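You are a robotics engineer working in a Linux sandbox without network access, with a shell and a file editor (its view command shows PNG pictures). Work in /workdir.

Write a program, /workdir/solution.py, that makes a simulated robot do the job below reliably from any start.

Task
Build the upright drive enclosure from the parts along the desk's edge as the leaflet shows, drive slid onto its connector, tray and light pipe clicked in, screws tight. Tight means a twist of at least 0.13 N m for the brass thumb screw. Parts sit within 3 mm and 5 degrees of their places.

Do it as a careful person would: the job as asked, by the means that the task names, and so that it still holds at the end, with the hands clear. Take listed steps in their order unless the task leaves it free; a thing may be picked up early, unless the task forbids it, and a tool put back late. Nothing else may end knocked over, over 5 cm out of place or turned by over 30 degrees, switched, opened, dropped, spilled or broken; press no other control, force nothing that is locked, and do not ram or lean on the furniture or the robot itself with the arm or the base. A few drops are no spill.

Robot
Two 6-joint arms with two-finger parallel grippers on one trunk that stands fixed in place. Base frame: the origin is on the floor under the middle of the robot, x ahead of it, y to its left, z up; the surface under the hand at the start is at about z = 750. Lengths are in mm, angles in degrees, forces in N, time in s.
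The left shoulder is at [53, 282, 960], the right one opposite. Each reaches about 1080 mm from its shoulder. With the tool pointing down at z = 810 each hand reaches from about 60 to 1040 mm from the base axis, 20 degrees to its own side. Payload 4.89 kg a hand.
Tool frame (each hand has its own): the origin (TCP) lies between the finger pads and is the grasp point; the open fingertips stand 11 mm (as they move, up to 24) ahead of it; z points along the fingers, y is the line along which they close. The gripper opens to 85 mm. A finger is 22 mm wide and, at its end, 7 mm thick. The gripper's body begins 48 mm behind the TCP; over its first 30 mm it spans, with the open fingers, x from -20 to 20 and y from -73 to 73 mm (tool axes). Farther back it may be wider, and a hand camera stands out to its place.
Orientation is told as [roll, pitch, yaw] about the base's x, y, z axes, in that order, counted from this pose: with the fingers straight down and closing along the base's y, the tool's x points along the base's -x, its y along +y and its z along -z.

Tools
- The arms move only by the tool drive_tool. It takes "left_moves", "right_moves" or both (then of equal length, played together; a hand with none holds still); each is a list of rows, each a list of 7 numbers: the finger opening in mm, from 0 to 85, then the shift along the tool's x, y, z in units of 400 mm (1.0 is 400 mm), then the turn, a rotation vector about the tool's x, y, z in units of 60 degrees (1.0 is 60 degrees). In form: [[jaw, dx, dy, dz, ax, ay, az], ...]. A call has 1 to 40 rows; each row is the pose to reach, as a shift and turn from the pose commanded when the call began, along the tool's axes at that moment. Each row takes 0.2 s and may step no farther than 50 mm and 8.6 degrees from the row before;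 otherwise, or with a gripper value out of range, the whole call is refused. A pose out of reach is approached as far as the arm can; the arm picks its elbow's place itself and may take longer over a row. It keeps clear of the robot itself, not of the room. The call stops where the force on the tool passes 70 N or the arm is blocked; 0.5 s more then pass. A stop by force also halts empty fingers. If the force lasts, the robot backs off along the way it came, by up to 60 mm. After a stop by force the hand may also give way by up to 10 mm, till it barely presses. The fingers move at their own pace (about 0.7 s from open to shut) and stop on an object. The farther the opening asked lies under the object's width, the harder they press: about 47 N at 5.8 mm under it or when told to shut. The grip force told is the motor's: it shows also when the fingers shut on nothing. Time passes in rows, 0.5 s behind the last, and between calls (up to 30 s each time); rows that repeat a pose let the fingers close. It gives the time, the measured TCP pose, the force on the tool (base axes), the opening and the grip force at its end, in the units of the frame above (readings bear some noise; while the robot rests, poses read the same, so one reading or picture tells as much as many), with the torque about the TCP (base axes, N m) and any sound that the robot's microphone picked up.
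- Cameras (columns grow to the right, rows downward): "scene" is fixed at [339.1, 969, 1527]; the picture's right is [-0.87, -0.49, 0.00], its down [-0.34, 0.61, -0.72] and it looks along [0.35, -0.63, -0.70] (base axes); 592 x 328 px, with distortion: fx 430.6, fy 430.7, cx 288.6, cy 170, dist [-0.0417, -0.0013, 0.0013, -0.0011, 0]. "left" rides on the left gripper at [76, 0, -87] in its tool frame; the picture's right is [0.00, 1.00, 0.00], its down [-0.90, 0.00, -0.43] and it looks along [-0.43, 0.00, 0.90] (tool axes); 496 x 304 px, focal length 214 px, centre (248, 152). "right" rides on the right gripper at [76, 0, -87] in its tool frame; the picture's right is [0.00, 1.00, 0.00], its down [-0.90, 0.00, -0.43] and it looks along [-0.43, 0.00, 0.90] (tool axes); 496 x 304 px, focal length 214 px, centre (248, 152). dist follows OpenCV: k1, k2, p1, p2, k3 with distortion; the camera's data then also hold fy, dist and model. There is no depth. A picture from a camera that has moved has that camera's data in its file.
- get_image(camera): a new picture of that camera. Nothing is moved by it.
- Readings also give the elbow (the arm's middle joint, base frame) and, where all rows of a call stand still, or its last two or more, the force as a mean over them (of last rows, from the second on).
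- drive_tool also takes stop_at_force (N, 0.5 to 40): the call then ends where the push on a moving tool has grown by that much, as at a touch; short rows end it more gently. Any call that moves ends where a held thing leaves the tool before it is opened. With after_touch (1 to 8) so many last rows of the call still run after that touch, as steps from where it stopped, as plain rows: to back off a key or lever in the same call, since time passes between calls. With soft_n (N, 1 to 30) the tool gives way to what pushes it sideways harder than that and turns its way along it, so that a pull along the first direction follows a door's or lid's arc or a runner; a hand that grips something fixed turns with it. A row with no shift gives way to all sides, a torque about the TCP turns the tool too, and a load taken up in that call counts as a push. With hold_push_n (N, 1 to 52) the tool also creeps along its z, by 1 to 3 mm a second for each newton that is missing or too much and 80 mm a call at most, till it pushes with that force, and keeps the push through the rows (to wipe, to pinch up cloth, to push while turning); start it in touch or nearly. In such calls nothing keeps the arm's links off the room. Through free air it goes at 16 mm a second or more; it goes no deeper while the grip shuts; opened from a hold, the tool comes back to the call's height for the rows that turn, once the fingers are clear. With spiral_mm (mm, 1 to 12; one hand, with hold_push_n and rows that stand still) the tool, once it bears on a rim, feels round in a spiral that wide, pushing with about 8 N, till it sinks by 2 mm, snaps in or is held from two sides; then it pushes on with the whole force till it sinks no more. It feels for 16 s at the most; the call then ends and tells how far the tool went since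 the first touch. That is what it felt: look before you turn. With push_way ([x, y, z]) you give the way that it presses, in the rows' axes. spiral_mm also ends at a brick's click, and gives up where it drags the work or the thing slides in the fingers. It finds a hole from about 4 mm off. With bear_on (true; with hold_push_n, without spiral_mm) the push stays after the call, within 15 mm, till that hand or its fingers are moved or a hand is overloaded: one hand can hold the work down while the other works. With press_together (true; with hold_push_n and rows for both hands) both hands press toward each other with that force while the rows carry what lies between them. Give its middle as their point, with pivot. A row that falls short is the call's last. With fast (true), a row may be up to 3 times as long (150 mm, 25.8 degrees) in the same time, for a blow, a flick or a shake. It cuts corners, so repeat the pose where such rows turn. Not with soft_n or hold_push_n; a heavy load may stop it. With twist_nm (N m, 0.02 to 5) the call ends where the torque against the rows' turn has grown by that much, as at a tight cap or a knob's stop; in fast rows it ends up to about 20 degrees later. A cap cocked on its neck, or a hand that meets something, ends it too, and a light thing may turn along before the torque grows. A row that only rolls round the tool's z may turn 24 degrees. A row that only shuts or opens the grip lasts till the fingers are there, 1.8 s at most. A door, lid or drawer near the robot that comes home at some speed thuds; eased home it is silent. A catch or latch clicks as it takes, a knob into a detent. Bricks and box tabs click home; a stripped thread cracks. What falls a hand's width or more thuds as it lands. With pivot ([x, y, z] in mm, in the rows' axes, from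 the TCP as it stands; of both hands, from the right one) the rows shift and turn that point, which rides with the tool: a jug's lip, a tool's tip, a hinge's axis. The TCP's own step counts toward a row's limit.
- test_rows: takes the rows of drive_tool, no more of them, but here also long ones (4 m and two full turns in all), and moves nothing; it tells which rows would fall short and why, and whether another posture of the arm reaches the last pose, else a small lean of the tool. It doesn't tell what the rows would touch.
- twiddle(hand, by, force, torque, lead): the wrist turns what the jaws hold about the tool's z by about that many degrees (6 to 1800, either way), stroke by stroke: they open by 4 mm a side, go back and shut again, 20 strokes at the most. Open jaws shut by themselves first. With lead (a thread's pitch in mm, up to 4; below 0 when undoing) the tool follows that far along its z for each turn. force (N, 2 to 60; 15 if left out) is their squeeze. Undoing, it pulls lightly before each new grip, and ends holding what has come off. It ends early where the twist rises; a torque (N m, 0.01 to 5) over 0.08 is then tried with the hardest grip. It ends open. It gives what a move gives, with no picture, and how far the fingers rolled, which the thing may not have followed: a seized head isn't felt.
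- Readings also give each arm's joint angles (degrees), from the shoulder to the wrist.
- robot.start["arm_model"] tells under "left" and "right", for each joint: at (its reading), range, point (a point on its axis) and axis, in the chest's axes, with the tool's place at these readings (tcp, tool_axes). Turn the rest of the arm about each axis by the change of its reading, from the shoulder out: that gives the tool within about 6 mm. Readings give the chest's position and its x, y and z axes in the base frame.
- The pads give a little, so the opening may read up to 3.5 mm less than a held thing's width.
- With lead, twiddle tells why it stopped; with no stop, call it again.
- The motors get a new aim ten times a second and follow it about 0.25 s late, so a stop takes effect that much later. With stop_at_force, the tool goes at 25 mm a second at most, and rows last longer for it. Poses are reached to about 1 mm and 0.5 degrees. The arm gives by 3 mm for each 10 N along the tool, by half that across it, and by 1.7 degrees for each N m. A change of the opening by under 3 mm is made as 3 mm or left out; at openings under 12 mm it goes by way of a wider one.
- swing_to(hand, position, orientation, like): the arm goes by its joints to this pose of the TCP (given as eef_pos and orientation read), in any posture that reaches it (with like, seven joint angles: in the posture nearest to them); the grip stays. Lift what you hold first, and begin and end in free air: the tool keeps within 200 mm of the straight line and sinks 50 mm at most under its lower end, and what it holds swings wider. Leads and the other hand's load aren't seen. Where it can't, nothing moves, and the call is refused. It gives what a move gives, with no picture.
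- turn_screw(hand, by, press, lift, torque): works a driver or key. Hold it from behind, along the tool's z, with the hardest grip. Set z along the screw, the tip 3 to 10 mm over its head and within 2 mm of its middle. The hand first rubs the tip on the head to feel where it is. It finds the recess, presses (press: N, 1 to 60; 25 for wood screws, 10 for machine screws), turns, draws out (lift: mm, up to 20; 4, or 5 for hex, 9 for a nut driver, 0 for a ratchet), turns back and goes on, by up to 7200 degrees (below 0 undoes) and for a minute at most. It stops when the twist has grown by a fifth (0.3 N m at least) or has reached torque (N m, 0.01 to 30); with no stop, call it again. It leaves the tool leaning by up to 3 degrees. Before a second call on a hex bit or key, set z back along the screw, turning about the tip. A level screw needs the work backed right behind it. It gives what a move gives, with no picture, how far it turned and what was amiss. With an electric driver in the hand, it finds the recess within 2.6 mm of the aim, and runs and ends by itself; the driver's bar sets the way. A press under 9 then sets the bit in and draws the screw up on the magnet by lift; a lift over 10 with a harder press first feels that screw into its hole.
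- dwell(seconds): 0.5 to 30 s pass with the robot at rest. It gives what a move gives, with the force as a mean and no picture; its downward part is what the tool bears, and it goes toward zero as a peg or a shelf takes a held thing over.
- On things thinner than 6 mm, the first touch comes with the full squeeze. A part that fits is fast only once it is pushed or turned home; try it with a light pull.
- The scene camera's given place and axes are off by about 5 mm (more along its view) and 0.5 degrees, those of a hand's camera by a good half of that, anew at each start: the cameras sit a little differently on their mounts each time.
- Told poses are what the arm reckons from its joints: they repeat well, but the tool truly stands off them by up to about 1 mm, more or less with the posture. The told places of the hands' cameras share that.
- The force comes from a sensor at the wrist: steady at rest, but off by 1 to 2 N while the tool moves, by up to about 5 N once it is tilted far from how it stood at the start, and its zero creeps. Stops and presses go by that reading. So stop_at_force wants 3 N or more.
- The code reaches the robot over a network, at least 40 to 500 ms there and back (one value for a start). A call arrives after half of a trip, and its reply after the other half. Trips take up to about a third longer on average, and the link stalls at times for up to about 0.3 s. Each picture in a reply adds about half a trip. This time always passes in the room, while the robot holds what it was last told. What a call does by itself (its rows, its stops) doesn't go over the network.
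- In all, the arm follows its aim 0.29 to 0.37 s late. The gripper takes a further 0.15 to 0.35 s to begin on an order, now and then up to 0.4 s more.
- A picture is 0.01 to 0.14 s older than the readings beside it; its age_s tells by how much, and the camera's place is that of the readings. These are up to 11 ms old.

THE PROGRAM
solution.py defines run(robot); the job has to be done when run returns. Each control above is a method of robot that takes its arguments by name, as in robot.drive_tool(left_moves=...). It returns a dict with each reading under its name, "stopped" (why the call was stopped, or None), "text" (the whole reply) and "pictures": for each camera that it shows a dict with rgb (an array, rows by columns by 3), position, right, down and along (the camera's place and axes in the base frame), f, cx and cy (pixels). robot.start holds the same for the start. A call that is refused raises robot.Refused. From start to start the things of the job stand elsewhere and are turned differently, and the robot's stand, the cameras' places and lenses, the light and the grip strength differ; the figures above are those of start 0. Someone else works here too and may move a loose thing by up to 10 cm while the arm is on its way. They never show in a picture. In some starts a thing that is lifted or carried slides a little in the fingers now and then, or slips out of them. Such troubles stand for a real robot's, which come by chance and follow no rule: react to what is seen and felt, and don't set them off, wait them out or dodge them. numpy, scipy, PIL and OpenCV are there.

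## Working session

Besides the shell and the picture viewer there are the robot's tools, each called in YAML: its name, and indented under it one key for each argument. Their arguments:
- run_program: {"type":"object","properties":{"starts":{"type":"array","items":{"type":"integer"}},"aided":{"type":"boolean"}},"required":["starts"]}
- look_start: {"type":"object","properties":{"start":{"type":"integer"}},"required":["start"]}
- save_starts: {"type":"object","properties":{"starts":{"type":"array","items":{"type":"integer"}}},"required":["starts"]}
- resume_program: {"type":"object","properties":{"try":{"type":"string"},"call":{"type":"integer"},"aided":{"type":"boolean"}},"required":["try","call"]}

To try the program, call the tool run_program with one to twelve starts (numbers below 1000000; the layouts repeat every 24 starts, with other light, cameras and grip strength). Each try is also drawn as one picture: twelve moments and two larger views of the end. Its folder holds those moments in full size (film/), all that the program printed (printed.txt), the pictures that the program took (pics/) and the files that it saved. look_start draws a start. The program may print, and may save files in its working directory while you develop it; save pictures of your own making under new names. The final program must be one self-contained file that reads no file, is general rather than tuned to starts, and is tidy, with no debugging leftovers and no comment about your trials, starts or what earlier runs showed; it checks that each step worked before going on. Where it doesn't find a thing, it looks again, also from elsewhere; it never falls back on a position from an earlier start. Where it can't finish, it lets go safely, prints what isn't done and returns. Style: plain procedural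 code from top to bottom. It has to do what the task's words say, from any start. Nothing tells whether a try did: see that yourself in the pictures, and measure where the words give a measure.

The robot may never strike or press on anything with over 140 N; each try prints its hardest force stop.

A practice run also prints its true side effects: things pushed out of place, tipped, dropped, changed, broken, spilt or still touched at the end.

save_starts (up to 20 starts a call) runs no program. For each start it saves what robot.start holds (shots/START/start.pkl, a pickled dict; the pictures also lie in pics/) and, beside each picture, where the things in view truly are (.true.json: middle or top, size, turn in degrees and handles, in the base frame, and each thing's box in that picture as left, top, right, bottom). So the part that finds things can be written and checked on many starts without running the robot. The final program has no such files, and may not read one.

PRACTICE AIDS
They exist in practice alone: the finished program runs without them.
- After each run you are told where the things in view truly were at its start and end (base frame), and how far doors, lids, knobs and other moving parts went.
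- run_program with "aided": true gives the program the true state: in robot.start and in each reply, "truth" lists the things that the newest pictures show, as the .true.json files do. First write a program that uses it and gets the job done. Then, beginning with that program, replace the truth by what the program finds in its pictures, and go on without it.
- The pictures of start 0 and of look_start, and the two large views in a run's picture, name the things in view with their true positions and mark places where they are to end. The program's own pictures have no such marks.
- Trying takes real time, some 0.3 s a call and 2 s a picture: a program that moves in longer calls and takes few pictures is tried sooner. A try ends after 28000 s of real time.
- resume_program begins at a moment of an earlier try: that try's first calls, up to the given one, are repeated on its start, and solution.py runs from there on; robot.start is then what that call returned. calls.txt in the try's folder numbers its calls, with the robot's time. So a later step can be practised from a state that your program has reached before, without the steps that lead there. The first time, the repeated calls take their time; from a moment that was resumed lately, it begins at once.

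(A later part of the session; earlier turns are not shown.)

```bash
cd /workdir && sed -n 521,1000p solution.py
```

```text
        yaws[score > scores] = yaw
        scores = np.maximum(scores, score)
    peaks = np.argwhere((scores == cv2.dilate(scores, np.ones((15, 15)))) & (scores > 0.05))
    peaks = sorted(map(tuple, peaks), key=lambda peak: -scores[peak])[:4]
    return [(scores[peak], resting(kind, rest, *(area[0] + cell * np.array(peak)), yaws[peak] + flip, floor))
            for peak in peaks for flip in (0, 180)[:1 + dark]]


def right_way_round(kind, pose, views):
    """The pose, or the same turned end for end, whichever shows the part's telltale."""
    def contrast(candidate):
        spots, facing, mix, levels = TELLTALES[kind]
        spots, facing, seen = carry(candidate, spots), candidate[:3, :3] @ facing, []
        for view in views:
            open_to_view = in_sight(view, spots) & (unit(view.pose[:3, 3] - spots) @ facing > 0.2)
            seen += list(colours_at(view.rgb, project(view, spots)[0][None])[0, open_to_view] @ mix)
        return np.mean(seen) if seen else levels[candidate is pose]

    flipped = pose @ turn(z=180)
    if kind == 'leaflet':
        return pose if pose[0, 1] > 0 else flipped
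    return flipped if kind in TELLTALES and contrast(flipped) > contrast(pose) else pose


def refined(kind, pose, views, screens, aside=1.5, up=1, tilt=0.1):
    """The pose fitted to the views, and how well it fits. It may be off by about that much to begin with."""
    shape = SHAPES[kind]
    spread = aside, aside, up, tilt, tilt, aside * (0.3 + 70 / norm(np.ptp(carry(pose, shape.corners), axis=0)[:2]))
    motion, match = fit([(shape, pose)], views, shift(*carry(pose, shape.middle)), spread, screens)
    return motion @ pose, match


def desk_front(views):
    """Where, all along the desk and from every side, the floor gives way to its darker top."""
    grid = np.mgrid[480:780:3, -400:401:20, DESK:DESK + 1].transpose(1, 2, 3, 0)[:, :, 0]
    drops, counts = 0, 1
    for view in views:
        seen = in_sight(view, grid.reshape(-1, 3)).reshape(grid.shape[:2])
        levels = np.log(colours_at(view.rgb, project(view, grid)[0]).mean(axis=2) + 30)
        drops += (levels[:-4] - levels[4:]) * (seen[:-4] & seen[4:])
        counts += seen[:-4] & seen[4:]
    return grid[np.median(drops / counts, axis=1).argmax() + 2, 0, 0]


def misses_at(kind, pose, mirages):
    return sum(norm(carry(pose, SHAPES[kind].middle) - mirage) < 25 for mirage in mirages)


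def find(kind, views, area, screens, floors=(DESK,), mirages=()):
    """The likeliest pose of such a part within the area, and its score.

    It may lie on any of the floors, most likely the first, and is less likely where it has been sought in vain.
    """
    leader = None, 0
    for floor, (rest, odds) in itertools.product(floors, rests_of(kind)):
        for score, pose in outlines(kind, rest, views, area, screens, floor):
            score *= odds * 0.8 ** (floor != floors[0]) * 0.4 ** misses_at(kind, pose, mirages)
            if score > leader[1]:
                tilt = sway(kind, pose)
                pose, _ = refined(kind, shift(z=2) @ right_way_round(kind, pose, views), views, screens, 3, 4, tilt / 3)
                pose, match = refined(kind, right_way_round(kind, pose, views), views, screens, 2, 1.5, tilt)
                leader = max(leader, (pose, score * match), key=score_of)
    return leader


# ---------------------------------------------------------------- what is known, and moving the arms

class Setback(Exception):
    """A step did not go as planned."""


state = SimpleNamespace()
SHOULDER = np.array([60, 420, 960])
JOINT_RANGES = np.array([(-165, 165), (-90, 108), (10, 160), (-60, 268), (20, 160), (-171, 171)])


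def tool(side):
    roll, pitch, yaw = state.reading[side + '_orientation']
    return shift(*state.reading[side + '_eef_pos']) @ turn(z=yaw) @ turn(y=pitch) @ turn(x=roll) @ DOWN


def opening(side):
    return state.reading[side + '_gripper_width']


def force(side):
    return np.array(state.reading[side + '_force'])


def gripping(side):
    return state.jaws[side] == 0 and opening(side) > 0.8


def other(side):
    return 'right' if side == 'left' else 'left'


def held(side):
    return next((thing for thing in state.things if thing.hand == side), None)


def body(thing):
    return SHAPES[thing.kind], thing.pose


def note(reading):
    """Takes in a reply of the robot; held things have moved with their hands."""
    state.reading = reading
    state.clicked |= any(sound in reading['text'].partition('heard')[2] for sound in ('snap', 'click'))
    for thing in state.things:
        if thing.hand:
            thing.pose = tool(thing.hand) @ thing.in_hand
    return reading


def mirrored(side, pose):
    mirror = np.diag([1, SIDES[side], 1, 1])
    return mirror @ pose @ mirror


def links(side, angles):
    """Poses of the forearm, the two wrist housings and the tool."""
    forearm = shift(*SHOULDER) @ turn(z=-angles[0]) @ turn(y=angles[1]) @ shift(z=425) @ turn(y=angles[2])
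    inner = forearm @ shift(y=-134, z=392) @ turn(y=-angles[3])
    outer = inner @ shift(100) @ turn(x=angles[4] - 90)
    hand = outer @ turn(z=angles[5]) @ DOWN @ shift(z=242)
    return [mirrored(side, pose) for pose in (forearm, inner @ turn(y=90), outer, hand)]


def leeway(angles):
    return np.minimum(angles - JOINT_RANGES[:, 0], JOINT_RANGES[:, 1] - angles)


def joints(side, pose, spare=0):
    """The joint angles that put the tool at the pose, or None where a joint has less than that to spare."""
    pose = mirrored(side, pose)
    x, y, z = pose[:3, 3] - 242 * pose[:3, 2] - SHOULDER
    out = np.sqrt(max(0, x * x + y * y - 134 ** 2))
    pan = np.arctan2(-134, out) - np.arctan2(y, x)
    axes = turn(z=np.degrees(pan)) @ pose @ DOWN
    pitch, roll, spin = np.arctan2(axes[0, 2], axes[2, 2]), np.arccos(axes[1, 2].clip(-1, 1)), np.arctan2(*axes[1, :2])
    out, z = out - 100 * np.cos(pitch), z + 100 * np.sin(pitch)
    elbow = np.arccos(np.clip((out * out + z * z - 425 ** 2 - 392 ** 2) / (2 * 425 * 392), -1, 1))
    lift = np.arctan2(out, z) - np.arctan2(392 * np.sin(elbow), 425 + 392 * np.cos(elbow))
    angles = np.degrees([pan, lift, elbow, lift + elbow - pitch, roll, spin])
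    return angles if leeway(angles).min() > spare else None


def arm_bodies(side, pose, width):
    return [*hand_bodies(pose, width), *zip((FOREARM, WRIST, WRIST), links(side, joints(side, pose, -np.inf)))]


def lowest(bodies):
    return min(carry(pose, shape.corners)[:, 2].min() for shape, pose in bodies)


def on_desk(*but):
    """The bodies of all things that no hand holds, but for the given ones."""
    return [body(thing) for thing in state.things if not thing.hand and not any(thing is each for each in but)]


def arm_gap(side, pose, width, obstacles):
    """The room that the arm has at the pose. All but the fingers stay above the height of desk clutter."""
    jaws, *rest = arm_bodies(side, pose, width)
    room = min(lowest(rest) - DESK - 25, 12 * (lowest([jaws]) - DESK + 1.5))
    return room if room < 0 else min(room, gap([jaws], obstacles), gap(rest, obstacles, 15) - 3)


def drive(side, poses, **options):
    """Moves the tool through the poses. Gives the reason if it was stopped."""
    reason = None
    for first in range(0, len(poses), 40):
        origin = inv(tool(side))
        rows = [[float(state.jaws[side]), *(step_of(origin @ pose) / np.repeat((400, 60), 3)).tolist()]
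                for pose in poses[first:first + 40]]
        if reason := note(state.robot.drive_tool(**{side + '_moves': rows}, **options))['stopped']:
            break
    if reason and 'left the tool' in reason:
        raise Setback(f'something has slipped from the {side} hand')
    return reason


def straight(start, goal, stride):
    step = step_of(inv(start) @ goal)
    count = int(max(norm(step[:3]) / stride, norm(step[3:]) / 7)) + 1
    return [start @ nudge(step * (row + 1) / count) for row in range(count)]


def in_strides(poses, stride):
    return [pose for start, goal in zip(poses, poses[1:]) for pose in straight(start, goal, stride)]


def move(side, goal, stride=10, **options):
    if joints(side, goal) is None:
        raise Setback(f'the {side} arm is at the end of its reach')
    return drive(side, straight(tool(side), goal, stride), **options)


def feel(side, goal, stride=2.5):
    """Moves slowly toward the goal. Tells whether something was touched on the way."""
    return move(side, goal, stride, stop_at_force=6)


def press(side, push, way=(0, 0, -1), poses=None, **options):
    way = tool(side)[:3, :3].T @ way
    drive(side, poses or [tool(side)] * 8, hold_push_n=push, push_way=way.tolist(), **options)


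def set_jaws(side, width):
    state.jaws[side] = width
    drive(side, [tool(side)] * 4)


def settle(side, goal, point, finest):
    """Brings a point that rides with the tool, told as it lies at the goal, as near to its place as the arm can."""
    free = force(side)
    for tolerance in finest + np.array([0, 0, 0, 0.05, 0.05, 0.1, 0.15, 0.25, 0.4]):
        if norm(force(side) - free) > 7:
            return
        error = point - carry(tool(side) @ inv(goal), point)
        if norm(turn_of(inv(tool(side)) @ goal)) > 1.5 * tolerance:
            move(side, goal, 5)
        elif norm(error * (1, 1, 0.4)) > tolerance:
            move(side, shift(*error) @ tool(side), 5)


def toward_shoulder(side, point):
    return unit((SHOULDER * (1, SIDES[side], 1) - point) * (1, 1, 0))


def raised(side, pose, height):
    """Poses from this one up to the height, drawn toward the shoulder as far as the reach demands."""
    poses = [pose]
    for z in np.linspace(pose[2, 3], height, max(1, int(np.ceil((height - pose[2, 3]) / 25)) + 1))[1:]:
        pulled = (shift(*pull * toward_shoulder(side, pose[:3, 3])) @ shift(z=z - poses[-1][2, 3]) @ poses[-1]
                  for pull in range(0, 36, 5))
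        poses += itertools.islice((pose for pose in pulled if joints(side, pose) is not None), 1)
        if poses[-1][2, 3] < z - 1:
            break
    return poses


def swing(side, start, goal, bulge):
    """Poses along which the joints turn evenly, but for a bulge to one side."""
    first, last = joints(side, start, -np.inf), joints(side, goal)
    count = int(norm((last - first) / (2, 2, 3.5, 5, 6, 6.5)) + abs(bulge) / 25 + 1)
    aside = bulge * unit(np.cross((0, 0, 1), (goal - start)[:3, 3]))
    between = [shift(*aside * np.sin(np.pi * share) ** 0.5) @ links(side, first + (last - first) * share)[-1]
               for share in np.linspace(0, 1, count + 2)[1:-1]]
    return in_strides([start, *between, goal], 40)


def rest_pose(side):
    return shift(450, 470 * SIDES[side], 1080) @ DOWN


def sagging(poses, clear):
    """The way, lowered along its course for as long as that leaves it clear with some height to spare."""
    heights = []
    for pose in poses:
        drops = itertools.count(pose[2, 3] % 10 - 10, 10)
        drop = next(drop for drop in drops if not clear(shift(z=-drop - 25) @ pose))
        heights.append(pose[2, 3] - drop)
    way = [poses[0]] * 2
    for index, pose in enumerate(poses[1:-1]):
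        pose = shift(z=min(0, max(heights[index:index + 3]) - pose[2, 3])) @ pose
        if norm(step_of(inv(way[-2]) @ pose)) > 3:
            way.append(pose)
    return way[1:] + poses[-1:]


def route(side, goal, obstacles, bulge):
    """A way to the goal on which the arm and its load touch nothing, or None.

    An empty hand makes long ways high above the parts; a load is carried no higher than it has to be.
    """
    start, load = tool(side), held(side)

    def cargo(pose):
        return [(SHAPES[load.kind], pose @ load.in_hand)] if load else []

    def room(pose, width):
        return min(arm_gap(side, pose, width, obstacles), gap(cargo(pose), obstacles))

    def above(pose, level):
        return pose[2, 3] + DESK + level - lowest(cargo(pose) + hand_bodies(pose, 0))

    def aloft(pose, level, spare=0):
        return above(pose, level) < pose[2, 3] and joints(side, pose, spare) is not None

    def clear(poses, width, needed):
        return all(room(pose, width) >= needed for pose in poses)

    before, after = opening(side), opening(side) if load else state.jaws[side]
    leaving, arriving = min(8, room(start, before) - 1), np.clip(room(goal, after) - 1, -4, 8)
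    far = norm((goal - start)[:2, 3]) > 130
    levels = (170, 230, 290, 145, 100, 55) if far and not load else (55, 100, 145, 170, 230, 290)
    for needed, level in itertools.product([11] if bulge else [11, 5, min(2, leaving, arriving)], levels):
        up, down = raised(side, start, above(start, level)), raised(side, goal, above(goal, level))
        across = swing(side, up[-1], down[-1], bulge)
        if (all(aloft(pose, 42, 3 if bulge else -np.inf) for pose in across)
                and all(clear(across, width, needed) for width in set(np.linspace(before, after, 3).round()))
                and clear(in_strides(up, 10), before, min(needed, leaving))
                and clear([goal, *in_strides(down, 10)], after, min(needed, arriving))):
            if not load:
                return up, across + down[::-1]
            low = sagging(up + across + down[::-1], lambda pose: aloft(pose, 20) and clear([pose], before, 11))
            return [], in_strides(low, 16)
    return None


def peril(load, poses):
    """How much is at stake along a way: more where it is long, high, or near to the desk's edge or its clutter."""
    total = 0
    for pose in poses:
        place = pose @ load.in_hand
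        margin = min(place[0, 3] - state.front, state.front + 360 - place[0, 3])
        total += max(0, lowest([(SHAPES[load.kind], place)]) - DESK) ** 1.5 / np.clip(margin + 20, 5, 120)
    return total


def travel(side, goal, width=None):
    """Goes to the goal through free air and sets the jaws on the way. The other arm rests unless it holds something.

    Unless it comes wide open, just to look, the hand feels its way over the last stretch. Tells whether it arrived.
    """
    idle, load = other(side), held(side)
    if not gripping(idle) and not np.allclose(goal, rest_pose(side)):
        rest(idle)
    before, after = state.jaws[side], state.jaws[side] if width is None else width
    state.jaws[side] = after
    obstacles = on_desk() + arm_bodies(idle, tool(idle), opening(idle))
    bulges = () if joints(side, goal) is None else (0, 60, -60, 130, -130) if load else (0,)
    ways = [way for bulge in bulges if (way := route(side, goal, obstacles, bulge))]
    state.jaws[side] = before
    if not ways:
        state.shunned.append(goal)
        raise Setback(f'the {side} arm has no free way')
    up, onward = min(ways, key=lambda way: peril(load, way[1]) if load else 0)
    last = []
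    while after < 85 and onward and norm((onward[-1] - goal)[:2, 3]) < 22:
        last.insert(0, onward.pop())
    for state.jaws[side], poses in [(before, up), (after, onward)] if after != before else [(after, up + onward)]:
        if drive(side, poses):
            raise Setback(f'the {side} arm was stopped on its way')
    if touched := drive(side, last, stop_at_force=12):
        drive(side, raised(side, tool(side), tool(side)[2, 3] + 12))
    return not touched


def rest(side):
    if norm((tool(side) - rest_pose(side))[:3, 3]) > 10:
        travel(side, rest_pose(side), None if held(side) else 85)


def look(side):
    """Takes a picture with the hand's camera."""
    picture = state.robot.get_image(camera=side)['pictures'][side]
    hand = tool(side)
    axes = Rotation.from_matrix(np.array([picture[axis] for axis in ('right', 'down', 'along')]).T)
    hand[:3, :3] = axes.as_matrix() @ CAMERA[:3, :3].T
    state.lens = {'f': picture['f'], 'centre': np.array([picture['cx'], picture['cy']]) - 0.5}
    return make_view(np.asarray(picture['rgb'], np.uint8), hand, state.mounts[side], opening(side), **state.lens)


# ---------------------------------------------------------------- the steps, and the ways to grip

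def make_step(kind, base, seat, entry, drop=0):
    """A part's seat on an earlier part, how far above it the part is lined up, and from how high it is let drop."""
    return SimpleNamespace(kind=kind, base=base, seat=seat, entry=entry, drop=drop)


STEPS = [make_step('stand', None, UPRIGHT, 20),
         make_step('tray', 'stand', shift(z=11), 14),
         *(make_step('pad', 'tray', shift(x, 0, 4), 28, 18) for x in (POCKETS[0] + 0.3, POCKETS[2] - 0.3, POCKETS[1])),
         make_step('board', 'tray', shift(71.7, 0, 8), 27),
         make_step('drive', 'tray', shift(-19, 0, 14), 118),
         make_step('wedge', 'tray', shift(-88.8, 0, 8), 123, 31),
         make_step('rail', 'drive', shift(-5.75, 6.6, 101.6), 10),
         make_step('sleeve', 'tray', shift(z=8), 124),
         *(make_step('screw', 'sleeve', shift(x, 0, 120), 17) for x in SCREW_HOLES),
         make_step('pipe', 'sleeve', shift(PIPE_HOLE, 0, 120), 20, 7.5)]
ORDER = [step.kind for step in STEPS]
DRIVE_TRAVEL = 9.5
SLACK, APPROACH, LIFT = 12, 45, 35


def pinches(points, width, depth, leans, faces=(UPRIGHT,), symmetry=360, fits=True, play=2.5):
    """Grips of either hand round the points, the handiest first.

    The fingertips reach `depth` beyond the point. A face turns z toward the hand and y along the jaws, and the hand
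    leans about y. The part looks the same after each turn by `symmetry`. `fits` marks grips that can seat it.
    """
    grips = []
    for (rank, point), face, lean, flip, side in itertools.product(enumerate(points), faces, leans, (0, 180), SIDES):
        sine, cosine = abs(np.sin(np.radians(lean))), np.cos(np.radians(lean))
        edge = min(11, depth / (2 * sine + 1e-9))
        offset = shift(np.sign(lean) * (edge - 11), 0, (depth - edge * sine) / cosine - fingertip(width))
        pose = shift(*point) @ face @ turn(y=-lean) @ DOWN @ offset @ turn(z=flip)
        grips.append(SimpleNamespace(side=side, pose=pose, width=width, play=play, symmetry=symmetry, fits=fits,
                                     spot=None, cost=abs(lean) / 12 + (rank + 1) // 2))
    return sorted(grips, key=cost_of)


def fitting_round(kind, grips):
    """Those of the grips in which the open hand does not touch the part."""
    alone = [(SHAPES[kind], UPRIGHT)]
    return [grip for grip in grips if gap(hand_bodies(grip.pose, grip.width + SLACK), alone) > 0.9]


def cost_of(choice):
    return choice.cost


def fan(most, stride):
    return range(-most, most + 1, stride)


CROSSED = [turn(x=way) @ turn(z=way) for way in (90, -90)]
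LENGTHWISE = [turn(y=90) @ turn(z=90)]
GRIPS = {
    'stand': pinches([(np.mean(PEGS), 0, 14)], np.ptp(PEGS) + 9, 3.5, fan(30, 10), [turn(z=90)]),
    'tray': pinches([(8, 0, 18), (-8, 0, 18), (-24, 0, 18)], 34.4, 7, fan(16, 8))
    + pinches([(96, 0, 108)], 34, 14, fan(45, 15), [turn(z=90)], fits=False)
    + pinches([(96, 0, 108)], 34, 14, (-20, -33), CROSSED, fits=False)
    + pinches([(10, 0, 13.3)], 26.7, 8, fan(30, 15), FLANKS, fits=False),
    'pad': pinches([(0, 0, 8)], 24, 2, fan(16, 8), symmetry=90)
    + pinches([(0, 0, 6)], 24, 4.5, fan(45, 15), symmetry=90, fits=False)
    + pinches([(5.5, 0, 6)], 24, 4.5, (-35, -55), symmetry=90, fits=False),
    'board': pinches([(-6, 0, 88)], 30, 8, fan(30, 10))
    + pinches([(0, 0, 84)], 30, 4.5, fan(45, 45), ENDS)
    + pinches([(0, 0, 84)], 13, 9, (0, -45), CROSSED, fits=False),
    'drive': pinches([(0, 0, 86), (-25, 0, 86), (25, 0, 86)], 26, 15, fan(30, 10)),
    'wedge': pinches([(0, 0, 98)], 24, 7, fan(45, 15), symmetry=180)
    + pinches([(0, 0, 94)], 24, 3.5, (0, 45), ENDS[:1], symmetry=180)
    + pinches([(0, 0, 94)], 10.9, 8, (0, -45), CROSSED[:1], symmetry=180, fits=False),
    'rail': pinches([(0, 0, 6.5), (30, 0, 6.5)], 12, 3.5, fan(45, 15), symmetry=180)
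    + pinches([(52, 0, 6.5), (0, 0, 11)], 12, 3.5, [0], symmetry=180, fits=False)
    + pinches([(30, 0, 5)], 10, 4, (0, -45), FLANKS, symmetry=180, fits=False)
    + pinches([(30, 0, 5)], 12, 3.5, (0, -45), [turn(x=180)], symmetry=180, fits=False),
    'sleeve': pinches([(0, 0, 110), (-40, 0, 110), (40, 0, 110)], 40.5, 12, fan(40, 10))
    + pinches([(-75, 0, 106), (75, 0, 106)], 40.5, 16, fan(40, 20), fits=False)
    + pinches([(111.7, 0, 119)], 2, 15.7, [-55], FLANKS, symmetry=180, fits=False),
    'screw': pinches([(0, 0, 7)], 19.3, 5, [0], symmetry=30)
    + pinches([(0, 0, 7)], 19.3, 7, (15, 30), symmetry=30, fits=False)
    + pinches([(0, 0, 7)], 19.3, 8, (0, 35, 55), ENDS[:1], symmetry=30, fits=False)
    + pinches([(0, 0, -5)], 19.3, 8.3, (-35, -55), ENDS[:1], symmetry=30, fits=False)
    + pinches([(0, 0, 0.5)], 23, 6, [0], LENGTHWISE, symmetry=30, fits=False),
    'pipe': pinches([(0, 0, 9.5)], 13, 5.3, (35, 45, 55), ENDS[:1], symmetry=30)
    + pinches([(0, 0, 5)], 13, 5.3, fan(25, 25), ENDS[:1], symmetry=30, fits=False)
    + pinches([(0, 0, -12)], 6, 5.2, (-35, -55), ENDS[:1], symmetry=30, fits=False)
    + pinches([(0, 0, -2)], 26, 4.5, [0], LENGTHWISE, symmetry=30, fits=False),
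    'rail holder': pinches([(0, 0, 6), (35, 0, 6), (66, 0, 6)], 24, 4, fan(30, 15), symmetry=180),
    'parts holder': pinches([(0, 0, 12), (30, 0, 12)], 50, 9, fan(30, 15), symmetry=180),
    'drive holder': pinches([(0, 0, 12), (30, 0, 12)], 60, 9, fan(30, 15), symmetry=180),
}
GRIPS = {kind: fitting_round(kind, grips) for kind, grips in GRIPS.items()}
PUSH_GRIPS = pinches([(-48, 0, 84)], 26, 20, fan(10, 10))
POST_GRIPS = pinches([(100, 0, 118)], 33.5, 11, (0, -10, -20, -30, -45))
WEDGE_GRIPS = pinches([(-92, 0, 108)], 72, 10, fan(30, 15), play=45)
POKES = pinches([(0, 0, 0)], 0, 0, (0, 10, 20, 32, 45), symmetry=30)
NUDGES = pinches([(0, 0, 6)], 0, 6, fan(24, 8))


def part(kind):
    return next(thing for thing in state.things if thing.kind == kind)


def placed(step):
    return next((thing for thing in state.things if thing.step is step), None)


def joined(thing):
    """The things that move as one with this thing."""
    return [each for each in state.things if each is thing or (thing.step and each.step)]


def loose(*kinds):
    """The things of these kinds, or else all parts, that are not built in yet."""
    return [thing for thing in state.things if thing.kind in (kinds or ORDER) and not thing.step]
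```

```bash
cd /workdir && sed -n 1001,1500p solution.py
```

```text
def seat_of(step):
    """Where the step's part belongs in the base frame."""
    if not step.base:
        return state.site
    below = next(each for each in STEPS if each.kind == step.base)
    return (part(step.base).pose if placed(below) else seat_of(below)) @ step.seat


# ---------------------------------------------------------------- planning

CELL, CORNER, CELLS = 4, np.array([500, -700]), (125, 325)
FRINGE = make_shape(*(box(xs, 2000, (-9, -5)) for xs in ((-300, 0), (315, 600))),
                    *(box(1200, ys, (-9, -5)) for ys in ((-900, -680), (530, 900))), spacing=500)


def effort(grip, at, rise, obstacles):
    """How awkward it is for the hand to come to that pose and to rise from it; infinite where it cannot."""
    poses = at, at @ shift(z=-APPROACH), shift(z=rise) @ at
    strain, room = 0, np.inf
    for pose in poses[::-1]:
        angles = joints(grip.side, pose, state.spare) if pose[2, 2] < 0.1 else None
        if angles is None:
            return np.inf
        strain = max(strain, (25 / leeway(angles)).sum())
    for pose in poses:
        room = min(room, arm_gap(grip.side, pose, grip.width and grip.width + SLACK, obstacles))
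        if room < 0.4:
            return np.inf
    failures = sum(norm(step_of(inv(at) @ failed) / (45, 45, 45, 7, 7, 7)) < 1 for failed in state.shunned)
    return strain + 12 / (room + 1) + 6 * failures


def holds(grips, pose, obstacles, rise=LIFT):
    """Those of the grips that a hand can have on a part at the pose, each with the tool's pose there and its cost."""
    for grip in grips:
        ways = [pose @ turn(z=yaw) @ grip.pose for yaw in range(0, 360, grip.symmetry)]
        efforts = [effort(grip, at, rise, obstacles) for at in ways]
        if min(efforts) < np.inf:
            yield SimpleNamespace(**{**vars(grip), 'cost': grip.cost + min(efforts), 'at': ways[np.argmin(efforts)]})


def best(choices):
    return min(choices, key=cost_of, default=None)


def push_holds(drive_pose, tray_pose, obstacles):
    """Pairs of holds with which one hand pushes the drive while the other steadies the tray."""
    for pusher in holds(PUSH_GRIPS, drive_pose, obstacles, 0):
        arm = arm_bodies(pusher.side, shift(*DRIVE_TRAVEL * tray_pose[:3, 0]) @ pusher.at, 40)
        for helper in holds([grip for grip in POST_GRIPS if grip.side != pusher.side], tray_pose, obstacles + arm, 0):
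            if arm_gap(helper.side, helper.at, 45, arm) > 11:
                yield SimpleNamespace(pusher=pusher, helper=helper, cost=pusher.cost + helper.cost)


def seat_holds(grips, step, obstacles):
    """Those of the grips with which the step can be done."""
    pose, leaflet = shift(z=step.drop) @ seat_of(step), [body(part('leaflet'))]
    for hold in holds((grip for grip in grips if grip.fits), pose, obstacles, step.entry - step.drop + 8):
        if step.kind == 'drive' and not any(push_holds(pose, pose @ inv(step.seat), leaflet)):
            return
        if step.kind == 'screw' and gap([(PALM, hold.at @ turn(z=roll)) for roll in range(0, 360, 30)], leaflet) < 10:
            continue
        yield hold


def footprint(bodies, corner, cells):
    image = np.zeros(cells, np.uint8)
    for shape, pose in bodies:
        for solid in shape.solids:
            outline = ((carry(pose, solid)[:, :2] - corner)[:, ::-1] / CELL).round().astype(np.int32)
            cv2.fillConvexPoly(image, cv2.convexHull(outline), 1)
    return image


def clearances(bodies, others):
    """For each cell of the desk: how far the bodies, shifted there from the origin, stay from the others."""
    room = CELL * cv2.distanceTransform(1 - footprint(others, CORNER, CELLS), cv2.DIST_L2, 5).clip(0, 100)
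    return cv2.erode(room, footprint(bodies, -35 * CELL, (71, 71)))


def cheapest_cells(costs, block):
    """The cost and place of the cheapest cell in each block of the desk that has one."""
    for first in itertools.product(*(range(0, count, block) for count in CELLS)):
        patch = costs[first[0]:first[0] + block, first[1]:first[1] + block]
        if patch.min() < np.inf:
            yield patch.min(), *CORNER + CELL * np.add(first, np.unravel_index(patch.argmin(), patch.shape))


def distances_from(point):
    return norm(CORNER + CELL * np.indices(CELLS).transpose(1, 2, 0) - point[:2], axis=2)


def envelope(site):
    """The room that the finished enclosure takes up."""
    return [(SHAPES['stand'], site), (SHAPES['sleeve'], site @ shift(z=18))]


def free_spots(thing, obstacles):
    """Poses in which the thing can be put down for a while, the handiest first. Holders only shift a little."""
    shape, spots = SHAPES[thing.kind], []
    others, remoteness = [*obstacles, (FRINGE, shift(state.front))], distances_from((state.front + 80, 0)) / 100
    rests = [(turn(z=yaw) @ rest, odds) for rest, odds in rests_of(thing.kind)
             for yaw in range(0, GRIPS[thing.kind][0].symmetry if abs(rest[2, 2]) > 0.9 else 360, 30)]
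    if 'holder' in thing.kind:
        rests = [(turn(*turn_of(thing.pose)), 1)]
        remoteness = np.where(distances_from(state.homes[thing.kind]) < 32, 0, np.inf)
    for rest, odds in rests:
        pose = resting(thing.kind, rest)
        room, top = clearances([(shape, pose)], others), carry(pose, shape.corners)[:, 2].max() - DESK
        costs = np.where(room > 9, remoteness + (150 + 3 * top) / room.clip(1, 60 + top / 2) + 20 / odds - 10, np.inf)
        spots += [SimpleNamespace(cost=cost, pose=shift(x, y) @ pose)
                  for cost, x, y in sorted(cheapest_cells(costs, 25))[:12]]
    return sorted(spots, key=cost_of)


def relay(thing, starts, ends, obstacles, reserved):
    """A hold that brings the thing to a spot from which it is nearer to being gripped in one of the `ends`."""
    obstacles = obstacles + envelope(state.site) * (thing.kind != 'stand')
    spots = [spot for spot in free_spots(thing, obstacles) if gap([(SHAPES[thing.kind], spot.pose)], reserved) > 10]
    for _ in range(3):
        useful, options = [], []
        for spot in spots:
            if len(options) < 8 and any(holds(ends, spot.pose, obstacles)):
                useful.append(spot.pose)
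                if hold := best(holds(starts, spot.pose, obstacles)):
                    hold.spot = spot.pose
                    hold.cost += spot.cost + best(holds(ends, spot.pose, obstacles)).cost
                    options.append(hold)
        if options:
            return best(options)
        ends = [grip for grip in GRIPS[thing.kind] if any(any(holds([grip], pose, obstacles)) for pose in useful)]
    return None


def crown(thing):
    """The spot on top of the thing's bulk, as a pose."""
    bulk = carry(thing.pose, SHAPES[thing.kind].solids[0])
    return shift(*bulk.mean(axis=0)[:2], bulk[:, 2].max())


def rough_grips(thing):
    """Pinches from all sides, for a thing that lies where no proper grip can be had. It may turn as the jaws shut."""
    grips = []
    for yaw in range(0, 180, 15):
        frame = inv(thing.pose) @ crown(thing) @ turn(z=yaw)
        xs, ys, zs = carry(inv(frame), SHAPES[thing.kind].points).T
        for x in np.array([0, -0.5, 0.5, -1, 1]) * max(7, np.ptp(xs) / 2 - 12):
            between = ys[abs(xs - x) < 16]
            if between.size and (width := np.ptp(between)) < 42:
                point = x, between.min() + width / 2, max(zs.min() / 2, -10)
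                for snug in 0, 6:
                    for grip in pinches([point], width - snug, 3.5, fan(45, 15), fits=False, play=width + snug):
                        grip.pose, grip.cost = frame @ grip.pose, grip.cost + width / 3 + abs(x) ** 0.5 + 2 * snug
                        grips.append(grip)
    return fitting_round(thing.kind, grips)


def plan(thing, step=None, reserved=(), extra=()):
    """The next move toward the step: a thing and a hold on it, which has a spot unless it seats the thing.

    Without a step, the thing is to leave the reserved room. Where neighbours are in the hand's way, the move takes
    one of them away instead. Extra grips may be offered for picking it up. Gives None where there is no such move.
    """
    grips, shape = GRIPS[thing.kind], SHAPES[thing.kind]
    places = [body(thing)] + ([(shape, seat_of(step))] if step else [])
    neighbours = sorted((each for each in loose(*GRIPS) if each is not thing), key=lambda each: gap(
        [body(each)], places, 150) - carry(each.pose, SHAPES[each.kind].middle)[2] + 25 * ('holder' in each.kind))
    for count in range(6):
        obstacles = on_desk(thing, *neighbours[:count])
        on_top = [body(each) for each in neighbours[count:] if 'holder' not in each.kind]
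        on_top += [body(part('tray'))] * bool(placed(STEPS[1]) and lowest([body(thing)]) < DESK + 4)
        uncovered = gap([(shape, shift(z=8) @ thing.pose)], on_top) > -1
        starts = list(holds([*grips, *extra], thing.pose, obstacles)) if uncovered else []
        hold = step and best(seat_holds(starts, step, obstacles))
        if starts and not hold:
            ends = seat_holds(grips, step, obstacles) if step else (grip for grip in grips if grip.fits)
            hold = relay(thing, starts, list(ends), obstacles, reserved)
        if hold and not count:
            return thing, hold
        if hold and len(reserved) < 40:
            hands = [hand_bodies(at @ shift(z=-back), hold.width + SLACK)
                     for at in (hold.at, best(holds([hold], thing.pose, obstacles)).at) for back in (0, APPROACH)]
            return plan(neighbours[count - 1], None, sum(hands, [*reserved, (shape, hold.at @ inv(hold.pose))]))
    return None


def plan_sweep(thing):
    """The last resort for a thing that cannot be gripped: shut fingertips that push it to where there is more room."""
    obstacles, middle, options = on_desk(thing), crown(thing)[:2, 3], []
    outline = carry(thing.pose, SHAPES[thing.kind].points)[:, :2] - middle
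    room = clearances(moved([body(thing)], shift(*-middle)), [*obstacles, (FRINGE, shift(state.front))])
    tightest = gap([body(thing)], obstacles, 2) - 2
    for heading, length in itertools.product(range(0, 360, 10), (18, 35, 70, 105, 140)):
        way, aside = turn(z=heading)[:2, :2].T
        path = straight(UPRIGHT, shift(*length * way), 10)
        spacious = room[tuple(((middle + length * way - CORNER) // CELL).astype(int).clip(0, np.subtract(CELLS, 1)))]
        if spacious > 10 and all(gap(moved([body(thing)], each), obstacles) > tightest for each in path):
            spacious += gap(moved([body(thing)], path[-1] @ shift(z=60)), obstacles, 130)
            rear = middle + way * ((outline[abs(outline @ aside) < 14] @ way).min() - 15)
            options.append(SimpleNamespace(path=path, rear=rear, cost=length / 20 - spacious))
    heights = np.arange(lowest([body(thing)]) + 3, crown(thing)[2, 3] - 2.5, 3)[:5]
    for height, option in itertools.product(heights, sorted(options, key=cost_of)):
        for hold in sorted(holds(POKES, shift(*option.rear, height), on_desk()), key=cost_of):
            if all(effort(hold, each @ hold.at, LIFT, obstacles) < np.inf for each in option.path):
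                hold.pose, hold.symmetry = inv(crown(thing)) @ hold.at, 360
                hold.spot, hold.cost = option.path[-1] @ thing.pose, 400
                return thing, hold
    thing.doubted = True
    raise miss(thing, 'offers no hold')


def plan_slide(thing, step, extra):
    """A hold that slides the enclosure a little, for when it stands too near to the thing or too far from an arm."""
    if state.finished < 2 or lowest([body(thing)]) > DESK + 15:
        return None
    handle = part('sleeve' if part('sleeve').step else 'drive' if part('wedge').step else 'tray')
    start, taken, others = handle.pose, envelope(state.site), on_desk(*joined(handle))
    by_post = handle.kind == 'tray' and part('drive').step
    grips = POST_GRIPS if by_post else [grip for grip in GRIPS[handle.kind] if grip.fits]
    starts, tightest = list(holds(grips, start, on_desk(handle), 0)), [gap(taken, [each], 4) - 1.5 for each in others]
    for length, heading in itertools.product((18, 30, 45, 70, 100), range(0, 360, 30)):
        way = shift(*length * turn(z=heading)[:2, 0])
        path = [place for each in straight(UPRIGHT, way, 10) for place in moved(taken, each)]
        if (carry(way @ state.site, SHAPES['stand'].corners)[:, 0].min() > state.front - 5
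                and all(gap(path, [each]) > least for each, least in zip(others, tightest))):
            relocate(handle, way @ start)
            helps = workable() and plan(thing, step, extra=extra)
            hold = helps and best(holds(starts, handle.pose, on_desk(handle), 0))
            relocate(handle, start)
            if hold:
                hold.spot = way @ start
                return handle, hold
    return None


def any_plan(thing, step=None):
    """The next move toward the step by the gentlest means that will do."""
    if state.setbacks.count(state.finished) < 2 and (proper := plan(thing, step)):
        return proper
    rough = rough_grips(thing)
    return plan(thing, step, extra=rough) or plan_slide(thing, step, rough) or plan_sweep(thing)


def in_the_way():
    """The loose parts that lie on the building site, or that the enclosure would put out of the hands' reach."""
    taken, fixed = envelope(state.site), on_desk(*loose())
    return [thing for thing in loose() if thing.kind != 'stand' and (
        gap([body(thing)], taken[:1 if thing.kind == 'tray' else 2]) < 5
        or thing.kind != 'tray' and gap([body(thing)], taken, 110) < 110
        and not any(holds(GRIPS[thing.kind], thing.pose, taken + fixed))
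        and any(holds(GRIPS[thing.kind], thing.pose, fixed)))]


def next_move(step):
    """Clears the site first; of like parts, it takes the one that is seated most easily."""
    def toil(thing):
        hold = best(seat_holds(holds(GRIPS[thing.kind], thing.pose, on_desk(thing)), step, on_desk(thing)))
        return hold.cost if hold else 100 + norm((thing.pose - seat_of(step))[:3, 3])

    if step.kind in ('stand', 'tray') and (things := in_the_way()):
        return any_plan(things[0])
    thing = min(loose(step.kind), key=toil)
    return any_plan(thing, step)


def bother(thing):
    """How much work it is to move the thing once."""
    return 3 + SHAPES[thing.kind].radius / 25


def rehearse():
    """Plays the whole job through in thought. Gives how much work it is; infinite where it gets stuck."""
    real, total, steps = state.things, 0, list(STEPS)
    state.things = [SimpleNamespace(**vars(thing)) for thing in real]
    with contextlib.suppress(Setback):
        while steps and total < 500:
            thing, hold = next_move(steps[0])
            pose = seat_of(steps[0]) if hold.spot is None else hold.spot
            total += (hold.cost / 4 + bother(thing)) * (pose is not thing.pose)
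            thing.pose, thing.step = pose, steps.pop(0) if hold.spot is None else None
    state.things = real
    return np.inf if steps else total


def workable():
    """Whether the arms reach far enough for all steps that are left."""
    return all(any(seat_holds(GRIPS[step.kind], step, [])) for step in reversed(STEPS) if not placed(step))


def site_cost(starts):
    """Roughly how much work it is to build at the site; infinite where a step cannot be done there."""
    if gap(envelope(state.site), on_desk(*loose())) < 4 or not workable():
        return np.inf
    cleared = in_the_way()
    total = sum(map(bother, cleared)) + max(0, state.front + 100 - state.site[0, 3]) / 12
    gone = []
    for step in STEPS:
        thing = next(each for each in loose(step.kind) if not any(each is one for one in gone))
        gone.append(thing)
        obstacles = on_desk(*gone, *cleared) + [(SHAPES['tray'], seat_of(STEPS[1]))] * (len(gone) > 2)
        direct = best(itertools.islice(seat_holds(starts[id(thing)], step, obstacles), 3))
        hold = direct or best(itertools.islice(seat_holds(GRIPS[step.kind], step, obstacles), 3))
        if not hold:
            return np.inf
        total += hold.cost / 4 + (0 if direct else 1 + bother(thing))
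    return total


def roomiest(x, y, yaw):
    """Of the sites right round this one, the one that keeps farthest from the holders and the leaflet."""
    sites = [shift(x + dx, y + dy, DESK) @ turn(z=yaw) for dx, dy in itertools.product((0, -2, 2), repeat=2)]
    return max(sites, key=lambda site: gap(envelope(site), on_desk(*loose()), 8))


def choose_site():
    """Picks the place for the stand at which both arms can do all steps with the least shifting of other parts."""
    stand, state.spare = part('stand'), 11
    fixed = [*on_desk(*loose()), (FRINGE, shift(state.front + 6))]
    stretch = sum((distances_from(SHOULDER * (1, sign, 1)) - 860).clip(0) / 12 for sign in SIDES.values())
    sites = []
    for yaw in range(0, 180, 10):
        taken = envelope(turn(z=yaw))
        room = clearances(taken, fixed)
        costs = np.where((room > 3) & (stretch < 11), stretch + abs(yaw - 90) / 30 + 2 * (room < 7), np.inf)
        for thing in loose():
            if thing is not stand:
                costs += bother(thing) * (clearances(taken, [body(thing)]) < 9)
        sites += [(*cell, yaw + flip) for cell in cheapest_cells(costs, 8) for flip in (0, 180)]
    starts, options = {}, []
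    for thing in loose():
        obstacles = on_desk(*loose(*ORDER[:ORDER.index(thing.kind) + 1]))
        starts[id(thing)] = sorted(holds(GRIPS[thing.kind], thing.pose, obstacles), key=cost_of)
    for state.site in itertools.chain([stand.pose], (roomiest(x, y, yaw) for _, x, y, yaw in sorted(sites))):
        if (cost := site_cost(starts)) < np.inf:
            options.append(SimpleNamespace(site=state.site, cost=cost - 4 * (state.site is stand.pose)))
        if len(options) == 16:
            break
    if not options:
        raise Setback('there is no room to build')
    state.spare, rehearsed = 8, []
    for state.site in (option.site for option in sorted(options, key=cost_of) if len(rehearsed) < 3):
        if (cost := rehearse()) < np.inf:
            rehearsed.append(SimpleNamespace(site=state.site, cost=cost))
    state.site = best(rehearsed or options).site


# ---------------------------------------------------------------- looking

# Places from which the hands overlook the desk: x, y, yaw and lean.
STATIONS = {'left': [(680, 400, 0, 0), (700, 180, 0, 0), (820, 120, 0, 8), (860, 360, 0, 0), (860, 330, 150, 0),
                     (810, 110, 120, 0), (740, 60, 90, 0)],
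            'right': [(700, -500, 0, 0), (700, -260, 0, 0), (700, -20, 0, 0), (820, -60, 0, 12), (860, -300, 0, 5),
                      (860, -540, 0, 5), (850, -400, -150, 0), (820, -150, -120, 0)]}
# Large and colourful things come first: what has been found is left out when looking for the rest.
INVENTORY = ['sleeve', 'leaflet', 'tray', 'board', 'rail', 'wedge', 'parts holder', 'stand', 'drive', 'drive holder',
             'rail holder', 'screw', 'screw', 'pad', 'pad', 'pad', 'pipe']
# Turns that leave a part's outline much the same, and the height of the point about which they go.
FLIPS = {'rail': (5, [*FLANKS, turn(x=180)]), 'board': (48, [turn(x=180), turn(y=180)]),
         'wedge': (52, [turn(x=180)]), 'sleeve': (60, [turn(x=180)]), 'screw': (6, [turn(x=180)]),
         'pipe': (5.5, [turn(x=180)])}
# How far a bar may be rolled about its length when it lies propped on something.
ROLLS = {'rail': np.array([45, 0, 0]), 'wedge': np.array([0, 0, 45])}


def middle_of(thing):
    return carry(thing.pose, SHAPES[thing.kind].middle)


def top_of(thing):
    return np.r_[middle_of(thing)[:2], carry(thing.pose, SHAPES[thing.kind].corners)[:, 2].max()]


def relocate(thing, pose):
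    motion = pose @ inv(thing.pose)
    for each in joined(thing):
        each.pose = motion @ each.pose


def shelves():
    """The heights at which a part that fell may have come to lie: on the desk, on low things, on the enclosure."""
    tops = [top_of(thing)[2] for thing in state.things if thing.step and thing.kind in ('drive', 'sleeve')]
    return [DESK, DESK + 10, DESK + 20, *sorted(tops)[-1:]]


def miss(thing, reason):
    """Notes that the thing is not where it seemed to be."""
    thing.missed = True
    state.mirages[thing.kind].append(middle_of(thing))
    return Setback(f'the {thing.kind} {reason}')


def overview(attempt):
    """Views of the whole desk, from other places at each attempt. They also calibrate the cameras."""
    views = []
    for side, stations in STATIONS.items():
        seen = []
        for x, y, yaw, lean in stations:
            station = shift(x - 15 * (attempt % 2), y + 25 * SIDES[side] * (attempt % 3), DESK + 310)
            travel(side, station @ turn(z=yaw) @ turn(y=-lean) @ DOWN, 85)
            seen.append(look(side))
        state.mounts[side] = calibrate(seen)
        views += [make_view(view.rgb, view.tool, state.mounts[side], 85, view.f, view.centre) for view in seen]
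    return views


def take_stock(views):
    """Keeps the things that are still seen in their places, and searches the desk for all others."""
    state.front = state.front or desk_front(views)
    again = bool(state.things)
    if stand := placed(STEPS[0]):
        relocate(stand, follow(stand, views)[0])
    state.things = [thing for thing in state.things if thing.step
                    or thing.doubted and misses_at(thing.kind, thing.pose, state.mirages[thing.kind]) < 2
                    or not thing.missed and refined(thing.kind, thing.pose, views, on_desk(thing))[1] > 0.35]
    for index, kind in enumerate(INVENTORY):
        if sum(thing.kind == kind for thing in state.things) > INVENTORY[:index].count(kind):
            continue
        area = (state.front, -680), (1030, 900) if kind == 'leaflet' else (1010, 480)
        doubted = again and kind in ORDER
        if kind == 'drive holder' and state.things[-1].kind == 'drive':
            pose = state.things[-1].pose
        else:
            pose, _ = find(kind, views, area, on_desk(), shelves() if doubted else [DESK], state.mirages[kind])
        if pose is None:
            raise Setback(f'the {kind} is not to be seen')
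        if kind == 'leaflet':
            pose = hunt([(SHAPES[kind], pose)], views, pose, (20, 3, 0.5, 0.1, 0.1, 1), on_desk())[0] @ pose
            pose, _ = refined(kind, pose, views, on_desk())
        if kind not in ORDER:
            pose = shift(*pose[:2, 3], DESK) @ turn(z=np.degrees(np.arctan2(pose[1, 0], pose[0, 0])))
        state.homes.setdefault(kind, pose[:2, 3])
        state.things.append(SimpleNamespace(kind=kind, pose=pose, hand=None, step=None, missed=False, doubted=doubted,
                                            side='left' if pose[1, 3] > 0 else 'right'))


def viewpoints(side, thing, point):
    """Two tool poses from which the camera sees the thing well round the point, from different sides."""
    shape, pose = body(thing)
    spots = carry(pose, shape.points[::len(shape.points) // 40 + 1])
    axis, screens, options = np.cross((0, 0, 1), toward_shoulder(side, point)), on_desk(thing), []
    for height, lean, yaw in itertools.product((60, 100, 150, 210), (0, 15, 30), range(0, 360, 30)):
        at = shift(*point) @ turn(*lean * axis) @ turn(z=yaw) @ DOWN @ shift(z=-height)
        if joints(side, at, 6) is not None:
            view = SimpleNamespace(pose=at @ CAMERA, hand=hand_bodies(at, 85)[:1], **state.lens)
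            ray = point - view.pose[:3, 3]
            worth = in_sight(view, spots, screens).mean() ** 2 / norm(ray)
            options.append(SimpleNamespace(at=at, way=unit(ray), worth=worth))
    for _ in range(2):
        options.sort(key=lambda option: -option.worth)
        chosen = next((option for option in options if arm_gap(side, option.at, 85, on_desk()) > 11), None)
        if not chosen:
            raise Setback(f'there is no room to look at the {thing.kind}')
        yield chosen.at
        for option in options:
            option.worth *= min(0.7, norm(np.cross(option.way, chosen.way)))


def displacement(bodies, views, frame, spread, screens):
    """Like `fit`, but a large motion is believed only if it fits clearly better than a small one."""
    near, far = (fit(bodies, views, frame, limit, screens) for limit in (np.minimum(spread, 0.4), spread))
    return far if far[1] > near[1] + 0.08 else near


def refit(thing, guess, views):
    """The thing's pose near the guess, fitted together with all that is joined to it, and how well it fits."""
    shape, group = SHAPES[thing.kind], joined(thing)
    tilt = 0.1 if thing.step else sway(thing.kind, guess)
    motion, match = displacement([(SHAPES[each.kind], guess @ inv(thing.pose) @ each.pose) for each in group], views,
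                                 shift(*carry(guess, shape.middle)), (3, 3, 1, tilt, tilt, 1 + 100 / shape.radius),
                                 on_desk(*group))
    return motion @ guess, match * (0.5 if colourless(thing.kind, motion @ guess, views) else 1)


def lookalikes(kind, pose, views):
    """Poses that are easily taken for this one: turned over, turned round, or shifted along a line of sight."""
    shape, (level, flips) = SHAPES[kind], FLIPS.get(kind, (0, []))
    core, sunk = shape.solids[0].mean(axis=0), DESK - lowest([(shape, pose)])
    hub = carry(pose, core)
    poses = [pose @ shift(z=level) @ flip @ shift(z=-level) for flip in flips]
    small = kind not in TELLTALES and norm(np.ptp(carry(pose, shape.corners), axis=0)[:2]) < 55
    floor = DESK - sunk * (abs(sunk) > 8)
    rests = [resting(kind, rest, floor=floor) for rest, _ in RESTS[kind]] if kind in ('screw', 'pad') else []
    for start, yaw in itertools.product([pose, *rests], range(0, 360, 30 if small else 180)):
        poses.append(shift(*hub[:2]) @ turn(z=yaw) @ shift(*-carry(start, core)[:2]) @ start)
    if 1.5 < abs(sunk) < 10:
        poses += [shift(*ray * sunk / ray[2]) @ pose for ray in (hub - view.pose[:3, 3] for view in views)]
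    return poses


def shank_shows(pose, views):
    """How clearly a screw's steel shank is seen where the pose puts it, from 0 to 1; in between where it is hidden."""
    spots, contrasts = carry(pose, np.array([(0, 0, -6), (0, 0, -8), (0, 0, -10)])), []
    for view in views:
        aside = 6 * unit(np.cross(pose[:3, 2], view.pose[:3, 3] - spots[0]))
        pixels, _ = project(view, spots + np.array([[-aside], [0 * aside], [aside]]))
        blues = np.log(colours_at(view.rgb, pixels)[..., 2] + 15.0)
        contrasts += list(((-1, 2, -1) @ blues)[in_sight(view, spots, [(SCREW_HEAD, pose)])])
    return np.clip(max(contrasts, default=0.5), 0, 1)
```

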